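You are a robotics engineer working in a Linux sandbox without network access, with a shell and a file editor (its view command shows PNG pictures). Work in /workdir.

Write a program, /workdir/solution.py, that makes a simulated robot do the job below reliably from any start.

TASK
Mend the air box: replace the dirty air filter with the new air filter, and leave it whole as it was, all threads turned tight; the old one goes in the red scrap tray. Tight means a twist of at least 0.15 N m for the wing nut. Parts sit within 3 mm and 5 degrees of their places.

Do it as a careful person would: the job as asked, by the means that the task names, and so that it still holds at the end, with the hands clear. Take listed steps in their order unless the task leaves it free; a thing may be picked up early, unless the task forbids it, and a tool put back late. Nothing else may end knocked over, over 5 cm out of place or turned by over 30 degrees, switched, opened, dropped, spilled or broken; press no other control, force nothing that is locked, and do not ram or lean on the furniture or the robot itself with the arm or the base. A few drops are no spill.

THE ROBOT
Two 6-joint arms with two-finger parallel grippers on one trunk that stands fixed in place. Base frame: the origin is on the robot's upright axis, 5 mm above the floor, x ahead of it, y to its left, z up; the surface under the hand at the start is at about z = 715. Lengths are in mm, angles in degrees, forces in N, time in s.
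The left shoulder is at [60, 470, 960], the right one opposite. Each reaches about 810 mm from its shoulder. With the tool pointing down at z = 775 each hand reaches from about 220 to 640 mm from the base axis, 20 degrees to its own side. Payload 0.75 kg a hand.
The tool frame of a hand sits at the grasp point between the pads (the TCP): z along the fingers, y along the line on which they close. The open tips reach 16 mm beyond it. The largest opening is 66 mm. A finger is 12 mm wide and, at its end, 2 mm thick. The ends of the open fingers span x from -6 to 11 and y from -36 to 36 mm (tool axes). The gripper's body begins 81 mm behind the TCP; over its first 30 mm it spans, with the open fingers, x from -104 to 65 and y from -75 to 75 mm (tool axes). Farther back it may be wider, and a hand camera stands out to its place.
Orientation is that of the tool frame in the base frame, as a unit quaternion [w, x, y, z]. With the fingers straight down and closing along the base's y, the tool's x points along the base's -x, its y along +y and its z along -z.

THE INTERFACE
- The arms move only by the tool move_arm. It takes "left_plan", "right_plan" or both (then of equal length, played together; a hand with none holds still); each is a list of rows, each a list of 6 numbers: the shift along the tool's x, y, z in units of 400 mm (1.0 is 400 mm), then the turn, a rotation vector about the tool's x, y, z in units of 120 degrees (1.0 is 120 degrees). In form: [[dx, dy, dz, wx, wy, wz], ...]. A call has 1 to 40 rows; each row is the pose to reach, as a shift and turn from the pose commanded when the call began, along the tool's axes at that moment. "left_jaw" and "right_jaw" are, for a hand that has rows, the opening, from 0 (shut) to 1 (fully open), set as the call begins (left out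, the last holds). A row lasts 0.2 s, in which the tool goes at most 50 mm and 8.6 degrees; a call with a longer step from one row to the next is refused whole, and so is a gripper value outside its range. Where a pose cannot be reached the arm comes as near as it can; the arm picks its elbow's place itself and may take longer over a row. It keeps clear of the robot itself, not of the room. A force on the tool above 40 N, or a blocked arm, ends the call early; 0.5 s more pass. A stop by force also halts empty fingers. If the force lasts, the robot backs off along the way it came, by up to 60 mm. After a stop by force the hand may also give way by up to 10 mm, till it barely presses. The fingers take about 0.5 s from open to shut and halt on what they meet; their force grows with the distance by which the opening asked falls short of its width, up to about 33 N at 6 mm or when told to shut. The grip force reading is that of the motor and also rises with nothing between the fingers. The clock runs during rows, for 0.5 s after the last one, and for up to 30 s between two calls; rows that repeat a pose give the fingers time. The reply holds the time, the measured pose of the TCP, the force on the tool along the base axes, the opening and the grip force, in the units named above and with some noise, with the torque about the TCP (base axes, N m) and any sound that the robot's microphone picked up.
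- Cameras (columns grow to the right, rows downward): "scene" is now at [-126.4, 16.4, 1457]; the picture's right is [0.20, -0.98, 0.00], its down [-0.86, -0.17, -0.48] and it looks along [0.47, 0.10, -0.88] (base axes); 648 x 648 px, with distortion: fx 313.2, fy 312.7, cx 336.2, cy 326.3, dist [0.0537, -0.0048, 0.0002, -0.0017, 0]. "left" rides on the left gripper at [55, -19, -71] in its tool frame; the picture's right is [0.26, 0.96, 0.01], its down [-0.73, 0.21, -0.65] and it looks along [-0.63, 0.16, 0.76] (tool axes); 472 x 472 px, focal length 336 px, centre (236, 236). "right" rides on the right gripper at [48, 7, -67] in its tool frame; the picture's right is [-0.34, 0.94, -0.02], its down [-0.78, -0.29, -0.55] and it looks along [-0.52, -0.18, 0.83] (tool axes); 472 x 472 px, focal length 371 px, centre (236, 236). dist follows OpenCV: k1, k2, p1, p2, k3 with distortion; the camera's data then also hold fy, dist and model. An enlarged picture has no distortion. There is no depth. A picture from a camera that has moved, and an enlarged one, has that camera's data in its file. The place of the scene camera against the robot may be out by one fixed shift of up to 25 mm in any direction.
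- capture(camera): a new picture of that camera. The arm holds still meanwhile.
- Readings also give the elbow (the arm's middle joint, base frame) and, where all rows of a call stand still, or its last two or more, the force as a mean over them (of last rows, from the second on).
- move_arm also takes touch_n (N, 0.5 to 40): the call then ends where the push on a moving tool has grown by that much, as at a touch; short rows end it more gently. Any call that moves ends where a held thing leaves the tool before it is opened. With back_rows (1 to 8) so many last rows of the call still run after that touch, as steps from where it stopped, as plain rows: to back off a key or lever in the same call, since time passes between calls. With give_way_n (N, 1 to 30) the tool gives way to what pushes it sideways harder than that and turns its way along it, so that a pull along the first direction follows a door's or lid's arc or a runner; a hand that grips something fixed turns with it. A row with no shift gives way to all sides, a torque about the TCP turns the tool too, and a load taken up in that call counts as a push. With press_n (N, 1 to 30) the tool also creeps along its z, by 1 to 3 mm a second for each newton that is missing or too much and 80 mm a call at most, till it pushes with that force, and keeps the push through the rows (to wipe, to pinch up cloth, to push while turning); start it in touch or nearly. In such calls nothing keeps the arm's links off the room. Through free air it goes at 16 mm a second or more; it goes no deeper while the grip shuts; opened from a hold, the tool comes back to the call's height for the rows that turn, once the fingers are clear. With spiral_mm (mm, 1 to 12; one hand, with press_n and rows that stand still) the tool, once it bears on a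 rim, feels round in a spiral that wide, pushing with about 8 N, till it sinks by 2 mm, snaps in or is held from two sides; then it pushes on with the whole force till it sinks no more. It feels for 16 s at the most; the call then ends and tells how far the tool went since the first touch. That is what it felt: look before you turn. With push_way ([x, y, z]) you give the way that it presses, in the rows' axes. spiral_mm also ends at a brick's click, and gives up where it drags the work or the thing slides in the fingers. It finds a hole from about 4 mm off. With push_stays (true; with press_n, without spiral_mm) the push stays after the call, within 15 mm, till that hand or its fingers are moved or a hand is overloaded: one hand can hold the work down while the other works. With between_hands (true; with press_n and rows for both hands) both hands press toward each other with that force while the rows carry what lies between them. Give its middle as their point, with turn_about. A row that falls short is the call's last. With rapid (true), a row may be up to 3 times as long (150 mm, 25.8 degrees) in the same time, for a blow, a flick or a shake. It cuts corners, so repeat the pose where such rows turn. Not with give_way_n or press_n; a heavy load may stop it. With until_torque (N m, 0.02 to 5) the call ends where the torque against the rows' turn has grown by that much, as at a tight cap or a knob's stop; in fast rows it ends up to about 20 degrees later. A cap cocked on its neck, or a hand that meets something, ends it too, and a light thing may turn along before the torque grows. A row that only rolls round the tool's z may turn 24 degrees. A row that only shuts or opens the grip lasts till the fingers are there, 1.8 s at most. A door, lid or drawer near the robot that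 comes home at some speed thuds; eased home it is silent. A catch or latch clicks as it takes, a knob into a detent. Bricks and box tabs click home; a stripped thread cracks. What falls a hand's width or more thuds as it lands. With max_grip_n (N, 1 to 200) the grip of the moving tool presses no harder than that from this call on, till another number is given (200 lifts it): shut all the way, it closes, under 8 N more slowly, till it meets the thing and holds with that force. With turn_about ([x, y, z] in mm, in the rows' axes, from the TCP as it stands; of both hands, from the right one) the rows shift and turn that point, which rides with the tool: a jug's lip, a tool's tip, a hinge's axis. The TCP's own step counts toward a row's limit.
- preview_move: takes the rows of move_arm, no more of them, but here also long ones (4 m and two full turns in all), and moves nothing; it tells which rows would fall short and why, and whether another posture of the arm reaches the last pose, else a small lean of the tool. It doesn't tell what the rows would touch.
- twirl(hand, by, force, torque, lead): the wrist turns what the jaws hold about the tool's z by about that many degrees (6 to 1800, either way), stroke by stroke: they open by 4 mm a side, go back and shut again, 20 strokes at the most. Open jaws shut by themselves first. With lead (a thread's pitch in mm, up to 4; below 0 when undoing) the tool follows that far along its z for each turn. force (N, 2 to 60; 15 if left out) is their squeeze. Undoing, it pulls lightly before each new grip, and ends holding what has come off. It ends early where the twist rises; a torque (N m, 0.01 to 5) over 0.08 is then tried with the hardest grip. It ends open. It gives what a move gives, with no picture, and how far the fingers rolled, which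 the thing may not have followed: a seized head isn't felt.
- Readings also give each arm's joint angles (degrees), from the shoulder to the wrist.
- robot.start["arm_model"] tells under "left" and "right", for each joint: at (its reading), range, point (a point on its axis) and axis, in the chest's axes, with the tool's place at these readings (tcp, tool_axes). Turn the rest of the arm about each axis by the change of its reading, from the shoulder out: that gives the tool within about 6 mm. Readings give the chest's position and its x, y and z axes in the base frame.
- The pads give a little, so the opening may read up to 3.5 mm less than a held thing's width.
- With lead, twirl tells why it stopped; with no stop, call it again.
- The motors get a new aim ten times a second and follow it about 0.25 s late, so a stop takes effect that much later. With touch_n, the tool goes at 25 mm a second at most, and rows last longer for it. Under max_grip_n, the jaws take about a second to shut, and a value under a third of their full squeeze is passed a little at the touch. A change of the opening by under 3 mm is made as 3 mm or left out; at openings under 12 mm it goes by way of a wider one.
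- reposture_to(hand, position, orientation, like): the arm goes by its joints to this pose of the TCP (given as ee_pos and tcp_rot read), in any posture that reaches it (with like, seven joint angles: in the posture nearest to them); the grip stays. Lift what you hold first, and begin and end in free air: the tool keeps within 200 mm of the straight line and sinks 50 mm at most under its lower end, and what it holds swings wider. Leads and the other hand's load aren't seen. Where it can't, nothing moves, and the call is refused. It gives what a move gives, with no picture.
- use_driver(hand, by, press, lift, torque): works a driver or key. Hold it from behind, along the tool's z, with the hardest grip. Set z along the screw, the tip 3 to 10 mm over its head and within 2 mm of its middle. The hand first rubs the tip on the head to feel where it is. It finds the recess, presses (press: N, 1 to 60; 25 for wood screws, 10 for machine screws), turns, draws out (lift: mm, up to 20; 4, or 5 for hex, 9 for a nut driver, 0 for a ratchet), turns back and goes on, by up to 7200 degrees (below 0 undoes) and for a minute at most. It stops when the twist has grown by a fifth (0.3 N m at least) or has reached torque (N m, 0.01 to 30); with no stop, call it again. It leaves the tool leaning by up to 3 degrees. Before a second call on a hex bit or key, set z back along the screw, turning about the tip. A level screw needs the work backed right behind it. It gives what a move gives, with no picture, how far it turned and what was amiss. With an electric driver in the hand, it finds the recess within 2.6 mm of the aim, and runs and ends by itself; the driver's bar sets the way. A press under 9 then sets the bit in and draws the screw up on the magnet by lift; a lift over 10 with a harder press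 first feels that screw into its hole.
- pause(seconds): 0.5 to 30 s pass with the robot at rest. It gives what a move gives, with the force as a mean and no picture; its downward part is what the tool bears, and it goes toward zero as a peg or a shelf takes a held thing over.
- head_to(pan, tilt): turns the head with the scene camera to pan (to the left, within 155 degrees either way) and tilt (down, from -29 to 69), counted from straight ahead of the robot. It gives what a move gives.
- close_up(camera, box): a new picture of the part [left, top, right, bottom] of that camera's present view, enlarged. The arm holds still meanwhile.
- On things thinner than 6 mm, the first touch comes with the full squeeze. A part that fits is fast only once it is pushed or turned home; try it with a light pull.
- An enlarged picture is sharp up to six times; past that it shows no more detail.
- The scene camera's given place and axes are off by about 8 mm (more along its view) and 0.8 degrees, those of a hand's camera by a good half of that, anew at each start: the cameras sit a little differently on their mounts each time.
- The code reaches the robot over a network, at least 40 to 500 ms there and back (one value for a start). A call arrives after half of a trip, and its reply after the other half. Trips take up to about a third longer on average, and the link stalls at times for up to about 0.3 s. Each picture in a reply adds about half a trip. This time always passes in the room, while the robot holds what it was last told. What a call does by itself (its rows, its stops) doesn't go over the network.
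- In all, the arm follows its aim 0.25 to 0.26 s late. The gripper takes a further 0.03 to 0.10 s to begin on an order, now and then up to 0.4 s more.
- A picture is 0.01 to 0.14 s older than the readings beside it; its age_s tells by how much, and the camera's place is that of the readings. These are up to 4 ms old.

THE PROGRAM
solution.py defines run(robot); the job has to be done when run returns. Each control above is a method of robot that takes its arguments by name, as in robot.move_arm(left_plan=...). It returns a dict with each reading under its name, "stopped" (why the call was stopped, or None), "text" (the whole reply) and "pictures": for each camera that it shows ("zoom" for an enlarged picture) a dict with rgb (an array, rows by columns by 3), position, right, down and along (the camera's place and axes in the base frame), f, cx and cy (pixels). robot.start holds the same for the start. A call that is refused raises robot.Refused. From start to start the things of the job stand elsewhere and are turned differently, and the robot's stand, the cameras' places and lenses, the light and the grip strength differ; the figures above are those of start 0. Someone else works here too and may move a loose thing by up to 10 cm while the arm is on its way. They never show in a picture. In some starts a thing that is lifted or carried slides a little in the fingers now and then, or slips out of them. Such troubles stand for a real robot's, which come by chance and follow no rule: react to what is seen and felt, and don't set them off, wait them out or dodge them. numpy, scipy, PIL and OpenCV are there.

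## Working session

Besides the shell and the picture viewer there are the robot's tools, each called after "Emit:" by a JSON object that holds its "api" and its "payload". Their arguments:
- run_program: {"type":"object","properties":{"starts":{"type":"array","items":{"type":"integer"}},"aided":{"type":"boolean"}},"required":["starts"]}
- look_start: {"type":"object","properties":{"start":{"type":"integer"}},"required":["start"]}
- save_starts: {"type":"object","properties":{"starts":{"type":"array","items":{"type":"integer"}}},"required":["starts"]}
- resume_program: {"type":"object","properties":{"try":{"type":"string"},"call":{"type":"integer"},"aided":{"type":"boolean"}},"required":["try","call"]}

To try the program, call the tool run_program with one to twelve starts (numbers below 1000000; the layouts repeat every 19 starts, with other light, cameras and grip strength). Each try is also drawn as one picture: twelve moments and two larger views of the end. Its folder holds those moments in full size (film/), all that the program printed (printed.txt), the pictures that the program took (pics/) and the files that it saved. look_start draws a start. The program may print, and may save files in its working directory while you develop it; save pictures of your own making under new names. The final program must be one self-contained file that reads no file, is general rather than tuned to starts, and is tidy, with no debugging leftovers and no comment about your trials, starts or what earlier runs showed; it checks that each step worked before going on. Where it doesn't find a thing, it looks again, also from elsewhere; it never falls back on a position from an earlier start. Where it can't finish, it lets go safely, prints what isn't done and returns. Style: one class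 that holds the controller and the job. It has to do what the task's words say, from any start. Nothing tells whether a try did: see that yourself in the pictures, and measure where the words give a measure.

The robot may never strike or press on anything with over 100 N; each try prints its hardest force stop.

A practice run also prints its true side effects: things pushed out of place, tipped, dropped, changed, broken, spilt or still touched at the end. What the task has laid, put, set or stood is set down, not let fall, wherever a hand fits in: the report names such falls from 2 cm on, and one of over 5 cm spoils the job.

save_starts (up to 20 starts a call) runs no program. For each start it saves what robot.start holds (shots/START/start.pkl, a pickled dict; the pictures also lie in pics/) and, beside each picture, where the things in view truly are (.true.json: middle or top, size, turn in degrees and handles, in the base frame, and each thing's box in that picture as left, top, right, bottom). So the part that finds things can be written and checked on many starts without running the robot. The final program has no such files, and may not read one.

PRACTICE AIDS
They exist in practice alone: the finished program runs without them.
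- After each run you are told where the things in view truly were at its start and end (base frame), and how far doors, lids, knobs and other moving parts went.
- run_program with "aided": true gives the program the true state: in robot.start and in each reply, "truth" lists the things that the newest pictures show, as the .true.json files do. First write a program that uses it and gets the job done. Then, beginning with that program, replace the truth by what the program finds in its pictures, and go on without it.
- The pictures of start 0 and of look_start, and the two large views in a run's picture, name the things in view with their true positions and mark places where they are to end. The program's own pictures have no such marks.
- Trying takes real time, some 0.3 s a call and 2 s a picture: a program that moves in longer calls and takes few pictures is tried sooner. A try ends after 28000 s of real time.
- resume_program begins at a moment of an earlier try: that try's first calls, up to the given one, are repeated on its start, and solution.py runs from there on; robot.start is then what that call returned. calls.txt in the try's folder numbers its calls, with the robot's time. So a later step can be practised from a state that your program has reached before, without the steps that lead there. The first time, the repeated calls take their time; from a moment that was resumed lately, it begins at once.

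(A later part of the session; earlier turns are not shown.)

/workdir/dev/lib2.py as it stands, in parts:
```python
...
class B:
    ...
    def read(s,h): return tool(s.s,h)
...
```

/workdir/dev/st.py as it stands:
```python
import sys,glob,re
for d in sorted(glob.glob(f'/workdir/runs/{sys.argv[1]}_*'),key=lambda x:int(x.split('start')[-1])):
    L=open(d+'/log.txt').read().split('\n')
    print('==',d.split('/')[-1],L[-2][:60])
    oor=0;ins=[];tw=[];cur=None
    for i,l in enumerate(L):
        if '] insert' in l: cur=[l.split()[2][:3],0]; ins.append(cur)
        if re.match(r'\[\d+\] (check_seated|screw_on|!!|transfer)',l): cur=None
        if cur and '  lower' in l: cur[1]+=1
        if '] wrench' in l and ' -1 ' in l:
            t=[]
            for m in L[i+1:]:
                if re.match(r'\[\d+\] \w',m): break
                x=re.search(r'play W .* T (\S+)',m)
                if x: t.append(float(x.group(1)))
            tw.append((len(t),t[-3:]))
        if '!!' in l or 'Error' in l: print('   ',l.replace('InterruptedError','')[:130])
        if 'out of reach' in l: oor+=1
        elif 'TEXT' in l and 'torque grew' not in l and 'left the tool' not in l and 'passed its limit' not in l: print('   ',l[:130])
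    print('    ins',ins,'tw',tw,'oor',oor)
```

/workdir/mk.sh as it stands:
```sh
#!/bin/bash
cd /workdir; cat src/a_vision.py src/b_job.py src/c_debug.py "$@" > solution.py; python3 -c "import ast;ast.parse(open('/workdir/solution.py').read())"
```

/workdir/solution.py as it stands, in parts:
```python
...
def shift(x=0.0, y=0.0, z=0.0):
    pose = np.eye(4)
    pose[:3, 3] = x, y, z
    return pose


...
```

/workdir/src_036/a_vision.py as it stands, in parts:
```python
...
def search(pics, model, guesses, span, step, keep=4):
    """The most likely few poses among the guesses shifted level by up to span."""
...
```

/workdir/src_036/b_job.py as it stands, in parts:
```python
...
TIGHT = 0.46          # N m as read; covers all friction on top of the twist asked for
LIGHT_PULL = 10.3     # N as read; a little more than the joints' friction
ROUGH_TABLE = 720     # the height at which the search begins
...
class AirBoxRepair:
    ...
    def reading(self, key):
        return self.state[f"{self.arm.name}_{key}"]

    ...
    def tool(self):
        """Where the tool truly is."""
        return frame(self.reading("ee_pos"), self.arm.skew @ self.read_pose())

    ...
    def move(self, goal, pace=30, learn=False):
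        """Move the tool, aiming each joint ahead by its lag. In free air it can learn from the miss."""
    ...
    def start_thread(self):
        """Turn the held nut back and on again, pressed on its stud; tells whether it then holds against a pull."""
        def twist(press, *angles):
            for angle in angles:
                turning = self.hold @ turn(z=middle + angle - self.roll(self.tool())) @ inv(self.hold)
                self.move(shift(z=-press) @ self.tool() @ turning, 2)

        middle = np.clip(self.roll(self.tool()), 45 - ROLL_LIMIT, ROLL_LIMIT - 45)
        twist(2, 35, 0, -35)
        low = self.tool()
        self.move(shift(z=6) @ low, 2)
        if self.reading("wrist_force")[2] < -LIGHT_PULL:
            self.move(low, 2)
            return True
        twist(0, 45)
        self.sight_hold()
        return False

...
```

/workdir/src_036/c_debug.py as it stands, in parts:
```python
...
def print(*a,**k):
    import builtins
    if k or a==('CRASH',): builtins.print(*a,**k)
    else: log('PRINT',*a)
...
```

```bash
cd /workdir && python3 - <<'E'
p='src/b_job.py'; s=open(p).read()
old='''        self.move(shift(z=6) @ low, 2)
        if self.reading("wrist_force")[2] < -LIGHT_PULL:
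            self.move(low, 2)
            return True
        twist(0, 45)
'''
new='''        for pull in (6, 9):
            self.move(shift(z=pull) @ low, 2)
            if self.reading("wrist_force")[2] < -LIGHT_PULL:
                self.move(low, 2)
                return True
            if (self.tool() - low)[2, 3] > 3:
                break
        twist(0, 45)
'''
assert old in s
s=s.replace(old,new).replace("LIGHT_PULL = 10.3     #","LIGHT_PULL = 11       #")
open(p,'w').write(s)
E
./mk.sh; grep -n LIGHT_PULL solution.py
```

```text
473:LIGHT_PULL = 11       # N as read; a little more than the joints' friction
1548:            if self.reading("wrist_force")[2] < -LIGHT_PULL:
```

Emit:
{"api": "run_program", "payload": {"starts": [100,101,102,103,104,105,106,107,108,109,110,111], "aided": true}}

```text
start 100: the program ran to its end; ended at 1947 s after 1038 calls; force stops 0; side effects: none; picture: runs/037_start100/film.png
truly, at the start (base frame, mm): black air box middle [456.0, -77.0, 771.0], turned -100.0 degrees; new air filter middle [579.0, -272.0, 753.0], turned 57.0 degrees; grey air box cover middle [456.0, -77.0, 798.0], turned -100.0 degrees; wing nut middle [466.0, -14.0, 814.0], turned -100.0 degrees; wing nut middle [445.0, -140.0, 814.0], turned -100.0 degrees; scrap top [315.0, 257.0, 729.0], turned -38.0 degrees; red scrap tray middle [315.0, 257.0, 743.0], turned -38.0 degrees; valve spring middle [698.0, -201.0, 744.0], turned -115.0 degrees; air box leaflet middle [545.0, 396.0, 859.0], turned -78.0 degrees; yellow cloth middle [474.0, -578.0, 743.0], its own corners [[404.0, -531.0, 726.0], [461.0, -611.0, 726.0], [580.0, -639.0, 726.0], [576.0, -526.0, 735.0]], 24% lying open
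truly, at the end (base frame, mm): black air box middle [449.0, -78.0, 771.0], turned -107.0 degrees; new air filter middle [450.0, -78.0, 767.0], turned 73.0 degrees; grey air box cover middle [449.0, -78.0, 798.0], turned -107.0 degrees; wing nut middle [468.0, -17.0, 814.0], turned 0.0 degrees; wing nut middle [431.0, -140.0, 814.0], turned -18.0 degrees; dirty air filter middle [318.0, 261.0, 757.0], turned -37.0 degrees; scrap top [315.0, 257.0, 729.0], turned -38.0 degrees; air box leaflet middle [545.0, 396.0, 859.0], turned -78.0 degrees; red scrap tray middle [315.0, 257.0, 743.0], turned -38.0 degrees; yellow cloth middle [474.0, -578.0, 743.0], its own corners [[404.0, -531.0, 726.0], [461.0, -611.0, 726.0], [580.0, -639.0, 726.0], [576.0, -526.0, 735.0]], 24% lying open

start 101: the program ran to its end; ended at 1382 s after 953 calls; force stops 0; side effects: none; picture: runs/037_start101/film.png
truly, at the start (base frame, mm): black air box middle [286.0, -2.0, 767.0], turned -97.0 degrees; new air filter middle [490.0, -265.0, 750.0], turned -78.0 degrees; grey air box cover middle [286.0, -2.0, 795.0], turned -97.0 degrees; wing nut middle [294.0, 61.0, 810.0], turned -97.0 degrees; wing nut middle [278.0, -66.0, 810.0], turned -97.0 degrees; scrap top [307.0, 310.0, 726.0], turned -92.0 degrees; red scrap tray middle [307.0, 310.0, 739.0], turned -92.0 degrees; valve spring middle [580.0, -85.0, 741.0], turned -47.0 degrees; T-handle scraper middle [767.0, 265.0, 916.0], turned 179.0 degrees; air box leaflet middle [544.0, 434.0, 855.0], turned -90.0 degrees; cream-handled pick middle [770.0, 239.0, 915.0], turned -4.0 degrees; small rag middle [719.0, -70.0, 899.0], its own corners [[658.0, -39.0, 892.0], [679.0, -114.0, 879.0], [779.0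, -101.0, 911.0], [761.0, -22.0, 903.0]], 79% lying open; narrow oily rag middle [738.0, 29.0, 903.0], its own corners [[662.0, 19.0, 889.0], [733.0, -48.0, 897.0], [809.0, 35.0, 923.0], [736.0, 102.0, 917.0]], 76% lying open; yellow cloth middle [274.0, -491.0, 739.0], its own corners [[217.0, -430.0, 723.0], [255.0, -520.0, 723.0], [364.0, -573.0, 723.0], [386.0, -462.0, 731.0]], 24% lying open; cylinder head middle [781.0, 400.0, 961.0], turned -88.0 degrees
truly, at the end (base frame, mm): black air box middle [282.0, -1.0, 767.0], turned -97.0 degrees; grey air box cover middle [283.0, -1.0, 795.0], turned -97.0 degrees; wing nut middle [290.0, 62.0, 810.0], turned 116.0 degrees; wing nut middle [274.0, -65.0, 810.0], turned 10.0 degrees; dirty air filter middle [310.0, 299.0, 754.0], turned -93.0 degrees; scrap top [307.0, 310.0, 726.0], turned -92.0 degrees; yellow cloth middle [274.0, -491.0, 739.0], its own corners [[217.0, -430.0, 723.0], [255.0, -520.0, 723.0], [364.0, -573.0, 723.0], [386.0, -462.0, 731.0]], 24% lying open; red scrap tray middle [307.0, 310.0, 739.0], turned -92.0 degrees; air box leaflet middle [544.0, 434.0, 855.0], turned -90.0 degrees; blue tray middle [499.0, -530.0, 736.0], turned -91.0 degrees

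start 102: the program ran to its end; ended at 1557 s after 1009 calls; force stops 0; side effects: none; picture: runs/037_start102/film.png
truly, at the start (base frame, mm): black air box middle [362.0, -64.0, 775.0], turned -131.0 degrees; new air filter middle [573.0, -310.0, 757.0], turned 31.0 degrees; grey air box cover middle [362.0, -64.0, 802.0], turned -131.0 degrees; wing nut middle [404.0, -16.0, 818.0], turned -131.0 degrees; wing nut middle [320.0, -112.0, 818.0], turned -131.0 degrees; scrap top [337.0, 257.0, 733.0], turned -58.0 degrees; red scrap tray middle [337.0, 257.0, 747.0], turned -58.0 degrees; valve spring middle [667.0, -205.0, 748.0], turned -98.0 degrees; air box leaflet middle [544.0, 364.0, 863.0], turned -83.0 degrees; small rag middle [772.0, -142.0, 907.0], its own corners [[708.0, -118.0, 900.0], [738.0, -189.0, 886.0], [836.0, -165.0, 919.0], [808.0, -89.0, 911.0]], 79% lying open; T-handle scraper middle [809.0, 141.0, 924.0], turned -174.0 degrees; yellow cloth middle [380.0, -612.0, 747.0], its own corners [[316.0, -558.0, 730.0], [365.0, -643.0, 730.0], [480.0, -683.0, 730.0], [488.0, -570.0, 739.0]], 24% lying open; narrow oily rag middle [780.0, -41.0, 911.0], its own corners [[706.0, -60.0, 897.0], [784.0, -118.0, 905.0], [849.0, -26.0, 931.0], [769.0, 32.0, 925.0]], 76% lying open
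truly, at the end (base frame, mm): black air box middle [361.0, -69.0, 775.0], turned -131.0 degrees; new air filter middle [360.0, -68.0, 771.0], turned 51.0 degrees; grey air box cover middle [360.0, -69.0, 803.0], turned -131.0 degrees; wing nut middle [402.0, -20.0, 818.0], turned 39.0 degrees; wing nut middle [319.0, -117.0, 818.0], turned 161.0 degrees; dirty air filter middle [340.0, 254.0, 761.0], turned 122.0 degrees; scrap top [337.0, 257.0, 733.0], turned -58.0 degrees; red scrap tray middle [337.0, 257.0, 747.0], turned -58.0 degrees; air box leaflet middle [544.0, 364.0, 863.0], turned -83.0 degrees; yellow cloth middle [380.0, -612.0, 747.0], its own corners [[316.0, -558.0, 730.0], [365.0, -643.0, 730.0], [480.0, -683.0, 730.0], [488.0, -570.0, 739.0]], 24% lying open

start 103: the program ran to its end; ended at 1441 s after 978 calls; force stops 0; side effects: none; picture: runs/037_start103/film.png
truly, at the start (base frame, mm): black air box middle [294.0, 41.0, 762.0], turned -90.0 degrees; new air filter middle [468.0, -157.0, 744.0], turned 173.0 degrees; grey air box cover middle [294.0, 41.0, 789.0], turned -90.0 degrees; wing nut middle [294.0, 105.0, 804.0], turned -90.0 degrees; wing nut middle [294.0, -23.0, 804.0], turned -90.0 degrees; scrap top [288.0, 320.0, 720.0], turned -80.0 degrees; red scrap tray middle [288.0, 320.0, 733.0], turned -80.0 degrees; valve spring middle [594.0, -179.0, 735.0], turned -98.0 degrees; T-handle scraper middle [739.0, 263.0, 910.0], turned 179.0 degrees; small rag middle [726.0, -47.0, 894.0], its own corners [[662.0, -24.0, 886.0], [693.0, -95.0, 873.0], [790.0, -69.0, 905.0], [761.0, 7.0, 897.0]], 79% lying open; air box leaflet middle [482.0, 445.0, 849.0], turned -81.0 degrees; narrow oily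 rag middle [732.0, 54.0, 897.0], its own corners [[658.0, 34.0, 883.0], [737.0, -23.0, 892.0], [801.0, 71.0, 917.0], [719.0, 127.0, 912.0]], 76% lying open; cream-handled pick middle [743.0, 237.0, 909.0], turned -4.0 degrees
truly, at the end (base frame, mm): black air box middle [292.0, 43.0, 762.0], turned -90.0 degrees; grey air box cover middle [292.0, 43.0, 789.0], turned -91.0 degrees; wing nut middle [292.0, 107.0, 804.0], turned 101.0 degrees; wing nut middle [292.0, -21.0, 804.0], turned 110.0 degrees; dirty air filter middle [288.0, 316.0, 748.0], turned -82.0 degrees; scrap top [288.0, 320.0, 720.0], turned -80.0 degrees; air box leaflet middle [482.0, 445.0, 849.0], turned -81.0 degrees; red scrap tray middle [288.0, 320.0, 733.0], turned -80.0 degrees; yellow cloth middle [345.0, -525.0, 733.0], its own corners [[279.0, -473.0, 717.0], [330.0, -557.0, 717.0], [446.0, -594.0, 717.0], [451.0, -481.0, 726.0]], 24% lying open

start 104: the program ran to its end; ended at 1370 s after 959 calls; force stops 0; side effects: none; picture: runs/037_start104/film.png
truly, at the start (base frame, mm): black air box middle [382.0, 104.0, 757.0], turned -101.0 degrees; new air filter middle [574.0, -205.0, 740.0], turned -7.0 degrees; grey air box cover middle [382.0, 104.0, 785.0], turned -101.0 degrees; wing nut middle [394.0, 167.0, 800.0], turned -101.0 degrees; wing nut middle [370.0, 41.0, 800.0], turned -101.0 degrees; scrap top [382.0, 321.0, 716.0], turned -102.0 degrees; red scrap tray middle [382.0, 321.0, 729.0], turned -102.0 degrees; valve spring middle [618.0, -78.0, 731.0], turned -117.0 degrees; air box leaflet middle [608.0, 507.0, 845.0], turned -89.0 degrees
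truly, at the end (base frame, mm): black air box middle [378.0, 107.0, 757.0], turned -101.0 degrees; grey air box cover middle [378.0, 107.0, 785.0], turned -101.0 degrees; wing nut middle [390.0, 170.0, 800.0], turned 133.0 degrees; wing nut middle [366.0, 44.0, 800.0], turned 119.0 degrees; dirty air filter middle [386.0, 327.0, 744.0], turned -103.0 degrees; scrap top [382.0, 321.0, 716.0], turned -102.0 degrees; red scrap tray middle [382.0, 321.0, 729.0], turned -102.0 degrees; yellow cloth middle [358.0, -476.0, 729.0], its own corners [[300.0, -416.0, 713.0], [339.0, -505.0, 713.0], [449.0, -557.0, 713.0], [469.0, -445.0, 722.0]], 24% lying open; air box leaflet middle [608.0, 507.0, 845.0], turned -89.0 degrees

start 105: the program ran to its end; ended at 1778 s after 1027 calls; force stops 0; side effects: none; picture: runs/037_start105/film.png
truly, at the start (base frame, mm): black air box middle [442.0, 124.0, 764.0], turned -52.0 degrees; new air filter middle [489.0, -133.0, 747.0], turned 36.0 degrees; grey air box cover middle [442.0, 124.0, 792.0], turned -52.0 degrees; wing nut middle [403.0, 174.0, 807.0], turned -52.0 degrees; wing nut middle [482.0, 73.0, 807.0], turned -52.0 degrees; scrap top [304.0, 337.0, 723.0], turned -86.0 degrees; air box leaflet middle [532.0, 495.0, 851.0], turned -85.0 degrees; T-handle scraper middle [765.0, 321.0, 913.0], turned -176.0 degrees; red scrap tray middle [304.0, 337.0, 736.0], turned -86.0 degrees; cream-handled pick middle [771.0, 295.0, 912.0], turned 1.0 degrees; cylinder head middle [767.0, 456.0, 958.0], turned -83.0 degrees; narrow oily rag middle [774.0, 118.0, 900.0], its own corners [[700.0, 98.0, 886.0], [779.0, 41.0, 894.0], [843.0, 133.0, 920.0], [762.0, 190.0, 914.0]], 76% lying open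; low wooden stool middle [804.0, 420.0, 813.0], turned -83.0 degrees
truly, at the end (base frame, mm): black air box middle [427.0, 129.0, 764.0], turned -51.0 degrees; grey air box cover middle [428.0, 129.0, 792.0], turned -51.0 degrees; wing nut middle [387.0, 179.0, 807.0], turned 133.0 degrees; wing nut middle [467.0, 79.0, 807.0], turned 118.0 degrees; dirty air filter middle [305.0, 328.0, 751.0], turned -86.0 degrees; scrap top [304.0, 337.0, 723.0], turned -86.0 degrees; red scrap tray middle [304.0, 337.0, 736.0], turned -86.0 degrees; air box leaflet middle [532.0, 495.0, 851.0], turned -85.0 degrees; yellow cloth middle [382.0, -459.0, 736.0], its own corners [[317.0, -405.0, 719.0], [366.0, -490.0, 719.0], [482.0, -528.0, 719.0], [489.0, -415.0, 728.0]], 24% lying open

start 106: the program ran to its end; ended at 1407 s after 953 calls; force stops 0; side effects: none; picture: runs/037_start106/film.png
truly, at the start (base frame, mm): black air box middle [431.0, -178.0, 759.0], turned -102.0 degrees; new air filter middle [372.0, -407.0, 741.0], turned 97.0 degrees; grey air box cover middle [431.0, -178.0, 786.0], turned -102.0 degrees; wing nut middle [418.0, -241.0, 802.0], turned -102.0 degrees; scrap top [442.0, 89.0, 717.0], turned -100.0 degrees; red scrap tray middle [442.0, 89.0, 731.0], turned -100.0 degrees; valve spring middle [541.0, -394.0, 732.0], turned -151.0 degrees; small rag middle [760.0, -328.0, 891.0], its own corners [[705.0, -288.0, 884.0], [714.0, -365.0, 870.0], [815.0, -367.0, 903.0], [809.0, -286.0, 895.0]], 79% lying open; narrow oily rag middle [795.0, -232.0, 894.0], its own corners [[718.0, -231.0, 881.0], [778.0, -308.0, 889.0], [865.0, -236.0, 914.0], [803.0, -159.0, 909.0]], 76% lying open; air box leaflet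 middle [661.0, 209.0, 847.0], turned -100.0 degrees
truly, at the end (base frame, mm): black air box middle [429.0, -180.0, 759.0], turned -102.0 degrees; new air filter middle [429.0, -179.0, 755.0], turned 79.0 degrees; grey air box cover middle [429.0, -180.0, 786.0], turned -102.0 degrees; wing nut middle [442.0, -117.0, 802.0], turned -155.0 degrees; wing nut middle [416.0, -242.0, 802.0], turned -1.0 degrees; dirty air filter middle [446.0, 83.0, 745.0], turned -99.0 degrees; scrap top [442.0, 89.0, 717.0], turned -100.0 degrees; valve spring middle [541.0, -394.0, 732.0], turned -151.0 degrees; yellow cloth middle [258.0, -678.0, 731.0], its own corners [[211.0, -609.0, 714.0], [235.0, -704.0, 714.0], [336.0, -772.0, 714.0], [373.0, -666.0, 723.0]], 24% lying open

start 107: the program ran to its end; ended at 1792 s after 1118 calls; force stops 0; side effects: none; picture: runs/037_start107/film.png
truly, at the start (base frame, mm): black air box middle [472.0, -32.0, 773.0], turned -36.0 degrees; new air filter middle [598.0, -306.0, 756.0], turned -180.0 degrees; grey air box cover middle [472.0, -32.0, 801.0], turned -36.0 degrees; wing nut middle [420.0, 5.0, 816.0], turned -36.0 degrees; wing nut middle [524.0, -70.0, 816.0], turned -36.0 degrees; scrap top [364.0, 243.0, 732.0], turned -66.0 degrees; red scrap tray middle [364.0, 243.0, 745.0], turned -66.0 degrees; valve spring middle [684.0, -133.0, 747.0], turned -37.0 degrees; yellow cloth middle [437.0, -574.0, 745.0], its own corners [[373.0, -519.0, 729.0], [421.0, -605.0, 729.0], [536.0, -645.0, 729.0], [545.0, -532.0, 738.0]], 24% lying open
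truly, at the end (base frame, mm): black air box middle [474.0, -38.0, 773.0], turned -42.0 degrees; new air filter middle [473.0, -38.0, 770.0], turned 137.0 degrees; grey air box cover middle [473.0, -38.0, 801.0], turned -42.0 degrees; wing nut middle [426.0, 5.0, 816.0], turned 19.0 degrees; wing nut middle [521.0, -81.0, 816.0], turned -174.0 degrees; dirty air filter middle [363.0, 241.0, 760.0], turned -67.0 degrees; scrap top [364.0, 243.0, 732.0], turned -66.0 degrees; red scrap tray middle [364.0, 243.0, 745.0], turned -66.0 degrees; yellow cloth middle [437.0, -574.0, 745.0], its own corners [[373.0, -519.0, 729.0], [421.0, -605.0, 729.0], [536.0, -645.0, 729.0], [545.0, -532.0, 738.0]], 24% lying open; air box leaflet middle [590.0, 386.0, 861.0], turned -82.0 degrees

start 108: the program ran to its end; ended at 1852 s after 1062 calls; force stops 0; side effects: none; picture: runs/037_start108/film.png
truly, at the start (base frame, mm): black air box middle [454.0, 52.0, 768.0], turned -42.0 degrees; new air filter middle [596.0, -162.0, 750.0], turned 98.0 degrees; grey air box cover middle [454.0, 52.0, 795.0], turned -42.0 degrees; wing nut middle [406.0, 95.0, 811.0], turned -42.0 degrees; wing nut middle [501.0, 10.0, 811.0], turned -42.0 degrees; scrap top [332.0, 341.0, 726.0], turned -73.0 degrees; red scrap tray middle [332.0, 341.0, 740.0], turned -73.0 degrees
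truly, at the end (base frame, mm): black air box middle [450.0, 57.0, 768.0], turned -40.0 degrees; grey air box cover middle [449.0, 57.0, 795.0], turned -40.0 degrees; wing nut middle [400.0, 98.0, 811.0], turned -142.0 degrees; wing nut middle [499.0, 16.0, 811.0], turned 109.0 degrees; dirty air filter middle [333.0, 334.0, 754.0], turned -72.0 degrees; scrap top [332.0, 341.0, 726.0], turned -73.0 degrees; red scrap tray middle [332.0, 341.0, 740.0], turned -73.0 degrees; air box leaflet middle [537.0, 495.0, 855.0], turned -76.0 degrees; yellow cloth middle [494.0, -465.0, 739.0], its own corners [[424.0, -418.0, 723.0], [482.0, -497.0, 723.0], [601.0, -523.0, 723.0], [596.0, -411.0, 732.0]], 24% lying open
truly, parts that move: scooter wheel turns from 0 (shut) to 360 (open) degrees: 0 at the start, 0 to 0 on the way, 0 at the end

start 109: the program ran to its end; ended at 1410 s after 924 calls; force stops 0; side effects: none; picture: runs/037_start109/film.png
truly, at the start (base frame, mm): black air box middle [383.0, -7.0, 770.0], turned -93.0 degrees; new air filter middle [486.0, -223.0, 753.0], turned 29.0 degrees; grey air box cover middle [383.0, -7.0, 798.0], turned -93.0 degrees; wing nut middle [387.0, 57.0, 813.0], turned -93.0 degrees; wing nut middle [380.0, -70.0, 813.0], turned -93.0 degrees; scrap top [389.0, 236.0, 729.0], turned -64.0 degrees; red scrap tray middle [389.0, 236.0, 742.0], turned -64.0 degrees; air box leaflet middle [598.0, 398.0, 857.0], turned -85.0 degrees
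truly, at the end (base frame, mm): black air box middle [379.0, -8.0, 770.0], turned -94.0 degrees; grey air box cover middle [378.0, -8.0, 798.0], turned -94.0 degrees; wing nut middle [383.0, 56.0, 813.0], turned 121.0 degrees; wing nut middle [375.0, -72.0, 813.0], turned 10.0 degrees; dirty air filter middle [390.0, 235.0, 757.0], turned -64.0 degrees; scrap top [389.0, 236.0, 729.0], turned -64.0 degrees; yellow cloth middle [415.0, -540.0, 742.0], its own corners [[351.0, -485.0, 725.0], [398.0, -571.0, 725.0], [513.0, -612.0, 725.0], [523.0, -500.0, 734.0]], 24% lying open; red scrap tray middle [389.0, 236.0, 742.0], turned -64.0 degrees; air box leaflet middle [598.0, 398.0, 857.0], turned -85.0 degrees

start 110: the program ran to its end; ended at 1449 s after 1023 calls; force stops 0; side effects: none; picture: runs/037_start110/film.png
truly, at the start (base frame, mm): black air box middle [461.0, -17.0, 765.0], turned -118.0 degrees; new air filter middle [487.0, -219.0, 747.0], turned 39.0 degrees; grey air box cover middle [461.0, -17.0, 792.0], turned -118.0 degrees; wing nut middle [491.0, 39.0, 808.0], turned -118.0 degrees; wing nut middle [431.0, -74.0, 808.0], turned -118.0 degrees; scrap top [332.0, 237.0, 723.0], turned -126.0 degrees; red scrap tray middle [332.0, 237.0, 737.0], turned -126.0 degrees; valve spring middle [676.0, -139.0, 738.0], turned -119.0 degrees; air box leaflet middle [533.0, 416.0, 853.0], turned -81.0 degrees; T-handle scraper middle [778.0, 244.0, 914.0], turned 174.0 degrees; small rag middle [794.0, -78.0, 897.0], its own corners [[728.0, -58.0, 890.0], [762.0, -127.0, 876.0], [858.0, -98.0, 909.0], [827.0, -23.0, 901.0]], 79% lying open
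truly, at the end (base frame, mm): black air box middle [450.0, -7.0, 765.0], turned -116.0 degrees; grey air box cover middle [450.0, -7.0, 792.0], turned -116.0 degrees; wing nut middle [478.0, 50.0, 808.0], turned 115.0 degrees; wing nut middle [422.0, -65.0, 808.0], turned 8.0 degrees; dirty air filter middle [330.0, 238.0, 751.0], turned -127.0 degrees; scrap top [332.0, 237.0, 723.0], turned -126.0 degrees; air box leaflet middle [533.0, 416.0, 853.0], turned -81.0 degrees; red scrap tray middle [332.0, 237.0, 737.0], turned -126.0 degrees; yellow cloth middle [429.0, -570.0, 737.0], its own corners [[362.0, -519.0, 720.0], [415.0, -601.0, 720.0], [532.0, -634.0, 720.0], [534.0, -521.0, 729.0]], 24% lying open

start 111: the program ran to its end; ended at 1600 s after 1086 calls; force stops 0; side effects: none; picture: runs/037_start111/film.png
truly, at the start (base frame, mm): black air box middle [429.0, 88.0, 761.0], turned -79.0 degrees; new air filter middle [618.0, -152.0, 743.0], turned -78.0 degrees; grey air box cover middle [429.0, 88.0, 788.0], turned -79.0 degrees; wing nut middle [417.0, 151.0, 804.0], turned -79.0 degrees; wing nut middle [440.0, 25.0, 804.0], turned -79.0 degrees; scrap top [421.0, 428.0, 719.0], turned -107.0 degrees; yellow cloth middle [404.0, -448.0, 733.0], its own corners [[344.0, -389.0, 716.0], [386.0, -478.0, 716.0], [498.0, -526.0, 716.0], [515.0, -414.0, 725.0]], 24% lying open; red scrap tray middle [421.0, 428.0, 733.0], turned -107.0 degrees; air box leaflet middle [633.0, 490.0, 849.0], turned -88.0 degrees; T-handle scraper middle [856.0, 294.0, 910.0], turned 179.0 degrees; blue tray middle [631.0, -477.0, 729.0], turned -88.0 degrees; cream-handled pick middle [860.0, 268.0, 909.0], turned -4.0 degrees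; cylinder head middle [870.0, 429.0, 955.0], turned -88.0 degrees
truly, at the end (base frame, mm): black air box middle [416.0, 98.0, 761.0], turned -79.0 degrees; grey air box cover middle [417.0, 98.0, 788.0], turned -79.0 degrees; wing nut middle [404.0, 161.0, 804.0], turned 121.0 degrees; wing nut middle [429.0, 36.0, 804.0], turned -73.0 degrees; dirty air filter middle [424.0, 429.0, 747.0], turned -107.0 degrees; scrap top [421.0, 428.0, 719.0], turned -107.0 degrees; red scrap tray middle [421.0, 428.0, 733.0], turned -107.0 degrees; yellow cloth middle [404.0, -448.0, 733.0], its own corners [[344.0, -389.0, 716.0], [386.0, -478.0, 716.0], [498.0, -526.0, 716.0], [515.0, -414.0, 725.0]], 24% lying open; air box leaflet middle [633.0, 490.0, 849.0], turned -88.0 degrees
```

```bash
cd /workdir && cp -r src src_037 && python3 dev/st.py 037; for d in runs/037_*; do echo -n "${d#*start}: "; grep -E "start_thread|move ST" $d/log.txt | python3 -c "
import sys,re
o=[]
for l in sys.stdin:
    if 'start_thread' in l: o.append(l.split()[-1][0]+' |')
    else:
        m=re.findall(r'\[([^\]]*)\]',l); F=m[1].split(',')[2].strip(); z=m[2].split()[2]; tz=m[3].split()[2] if len(m)>3 else '?'
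        o.append(f'({F},{z},{tz})')
print(*o)"; done
```

```text
== 037_start100 [1038] END real 1866 cpu 128 mem 312
    ins [['new', 2], ['cov', 1], ['fir', 1], ['sec', 1]] tw [(13, [0.46, 0.5, 0.49]), (11, [0.43, 0.5, 0.47])] oor 0
== 037_start101 [953] END real 1472 cpu 112 mem 318
    ins [['new', 1], ['cov', 1], ['fir', 1], ['sec', 1]] tw [(8, [0.49, 0.43, 0.62]), (11, [0.47, 0.42, 0.59])] oor 0
== 037_start102 [1009] END real 1582 cpu 126 mem 314
    [553] !! transfer ('the cover lies otherwise than planned for') 
    ins [['new', 1], ['cov', 1], ['fir', 1], ['sec', 1]] tw [(12, [0.5, 0.47, 0.55]), (16, [0.5, 0.42, 0.48])] oor 0
== 037_start103 [978] END real 1533 cpu 114 mem 315
    ins [['new', 1], ['cov', 1], ['fir', 2], ['sec', 1]] tw [(23, [0.41, 0.49, 0.7]), (10, [0.49, 0.41, 0.52])] oor 0
== 037_start104 [959] END real 1463 cpu 119 mem 300
    ins [['new', 1], ['cov', 1], ['fir', 1], ['sec', 1]] tw [(11, [0.42, 0.49, 0.53]), (10, [0.45, 0.49, 0.5])] oor 0
== 037_start105 [1027] END real 1771 cpu 125 mem 331
    ins [['new', 1], ['cov', 1], ['fir', 1], ['sec', 1]] tw [(26, [0.32, 0.35, 0.38]), (8, [0.44, 0.44, 0.53]), (10, [0.46, 0.46, 0.49])] oor 0
== 037_start106 [953] END real 1482 cpu 121 mem 298
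    ins [['new', 1], ['cov', 1], ['fir', 1], ['sec', 1]] tw [(9, [0.43, 0.49, 0.53]), (6, [0.43, 0.43, 0.54])] oor 0
== 037_start107 [1118] END real 1867 cpu 180 mem 320
    [380] !! transfer ('the cover slipped out of the fingers') 
    ins [['new', 1], ['cov', 1], ['fir', 1], ['sec', 1]] tw [(10, [0.46, 0.44, 0.58]), (12, [0.5, 0.47, 0.47])] oor 0
== 037_start108 [1062] END real 1794 cpu 125 mem 321
    ins [['new', 1], ['cov', 1], ['fir', 1], ['sec', 1]] tw [(10, [0.44, 0.44, 0.51]), (13, [0.4, 0.51, 0.57])] oor 0
== 037_start109 [924] END real 1494 cpu 111 mem 321
    ins [['new', 1], ['cov', 1], ['fir', 1], ['sec', 2]] tw [(9, [0.44, 0.48, 0.51]), (12, [0.45, 0.49, 0.5])] oor 0
== 037_start110 [1023] END real 1545 cpu 121 mem 326
    ins [['new', 2], ['cov', 1], ['fir', 1], ['sec', 1]] tw [(8, [0.42, 0.45, 0.53]), (11, [0.43, 0.48, 0.49])] oor 0
== 037_start111 [1086] END real 1741 cpu 161 mem 299
    [499] !! transfer ('the new filter slipped out of the fingers') 
    [542] !! transfer ('the new filter slipped out of the fingers') 
    ins [['new', 0], ['new', 0], ['new', 1], ['cov', 1], ['fir', 1], ['sec', 1]] tw [(9, [0.5, 0.45, 0.59]), (9, [0.38, 0.49, 0.53])] oor 0
100: (-13.9,-4.4,0.1) (4.3,0.7,0.1) T | (-17.7,-5.3,0.1) (6.8,0.3,0.1) T |
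101: (-13.8,-5.8,0.1) (0.6,0,0.1) T | (-13.4,-6.1,0.1) (-4.3,0.1,0.1) T |
102: (-13.2,-3.5,0.1) (2.5,-0.1,0.1) T | (-15.6,-5.9,0.1) (4.8,-0.2,0.1) T |
103: (-8.1,-0.8,10.1) F | (-19.0,-5.8,-0.9) (5.8,-0.2,-0.9) T | (-15.5,-5.9,-0.9) (-4.6,0.2,-0.9) T |
104: (-18.7,-6.3,0.1) (-3.8,-0.4,0.1) T | (-14.8,-5.4,0.1) (-2.6,-0.2,0.1) T |
105: (-16.2,-5.9,0.1) (-0.6,0.1,0.1) T | (-14.7,-4.7,0.1) (-5.8,0.2,0.1) T |
106: (-14.5,-6.1,0.1) (-0.7,-0.1,0.1) T | (-17.6,-5.9,0.1) (-3.5,0,0.1) T |
107: (-13.6,-5.1,0.1) (5.7,0,0.1) T | (-14.5,-6,0.1) (-11.6,-0.1,0.1) T |
108: (-17.8,-5.9,0.1) (3.2,0,-0.9) T | (-15.6,-4.2,0.1) (-2.4,0,-0.9) T |
109: (-17.2,-5.7,0.1) (5.8,0.1,0.1) T | (-6.8,0,11.1) F | (-14.8,-5.9,0.1) (-2.2,0.1,0.1) T |
110: (-15.8,-5.8,0.1) (13.6,-0.3,0.1) T | (-17.0,-5.8,0.1) (5.0,0.2,0.1) T |
111: (-14.4,-5.8,0.1) (1.7,0.1,0.1) T | (-14.8,-6,0.1) (-6.7,0,0.1) T |
```

```bash
cd /workdir && cat src/a_vision.py src/b_job.py > solution.py && python3 - <<'E'
import ast,re,collections
s=open('/workdir/solution.py').read(); t=ast.parse(s)
names=collections.Counter(n.id for n in ast.walk(t) if isinstance(n,ast.Name) and isinstance(n.ctx,ast.Load))
attrs=collections.Counter(n.attr for n in ast.walk(t) if isinstance(n,ast.Attribute))
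for n in ast.walk(t):
    if isinstance(n,ast.FunctionDef):
        if not names[n.name] and not attrs[n.name]: print('unused def',n.name)
        loads={m.id for m in ast.walk(n) if isinstance(m,ast.Name) and isinstance(m.ctx,ast.Load)}
        for m in ast.walk(n):
            if isinstance(m,ast.Name) and isinstance(m.ctx,ast.Store) and m.id not in loads and m.id!='_': print('unused local',n.name,m.id)
        for a in n.args.args:
            if a.arg not in loads: print('unused arg',n.name,a.arg)
for n in t.body:
    if isinstance(n,ast.Assign):
        for m in ast.walk(n.targets[0]):
            if isinstance(m,ast.Name) and not names[m.id]: print('unused const',m.id)
    if isinstance(n,(ast.Import,ast.ImportFrom)):
        for a in n.names:
            if not names[a.asname or a.name]: print('unused import',a.name)
print(len(s.splitlines()),'lines, longest',max(map(len,s.splitlines())))
for i,l in enumerate(s.splitlines(),1):
    if re.search(r'open\(|truth|pickle|imwrite|print\(|debug|TODO|trial|\bstart \d',l): print(i,l.strip())
E
```

```text
unused def __init__
1672 lines, longest 120
292 def misses(trial):
293 pose = nudged(guess, trial)
453 def footprint(points):
660 height = chart[footprint(np.vstack([apply(pose, points) for pose in poses]))].max()
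794 place, line = footprint([pose[:3, 3]]), footprint([pose[:3, 3], pic.pose[:3, 3]])
800 top, patch = points[points[:, 2] > points[:, 2].max() - 1], footprint(points)
1050 return grown(hidden, 20) + grown(footprint(apply(item.pose, item.room)), margin) > 0
1057 between = smooth & footprint(np.vstack([apply(item.pose, item.room) for item in standing]))
1063 hull = footprint(np.vstack([GRID[bare], box_room, filter_room]))
1064 self.table = bare | hull & (behind(self.box) | (grown(footprint(filter_room), 25) > 0))
1079 chart = np.maximum(chart, footprint(points) * points[:, 2].max())
1113 free &= ~footprint(apply(pose, other.room))
1211 blocked = ~self.table & ~footprint(apply(home, self.box.room))
1216 swept = footprint(np.vstack([apply(each, self.box.room) for each in (home, pose)]))
1302 self.table, item.spot = self.table & ~footprint(corners(item.model, goal)), None
1619 print(f"Starting over, as {trouble}.")
1666 print(f"Stopped, as {trouble}. Not done: {'; '.join(step[0] for step in steps[index:])}.")
1668 print("The new filter is in, the box is shut and tight, and the dirty filter is in the scrap tray.")
```

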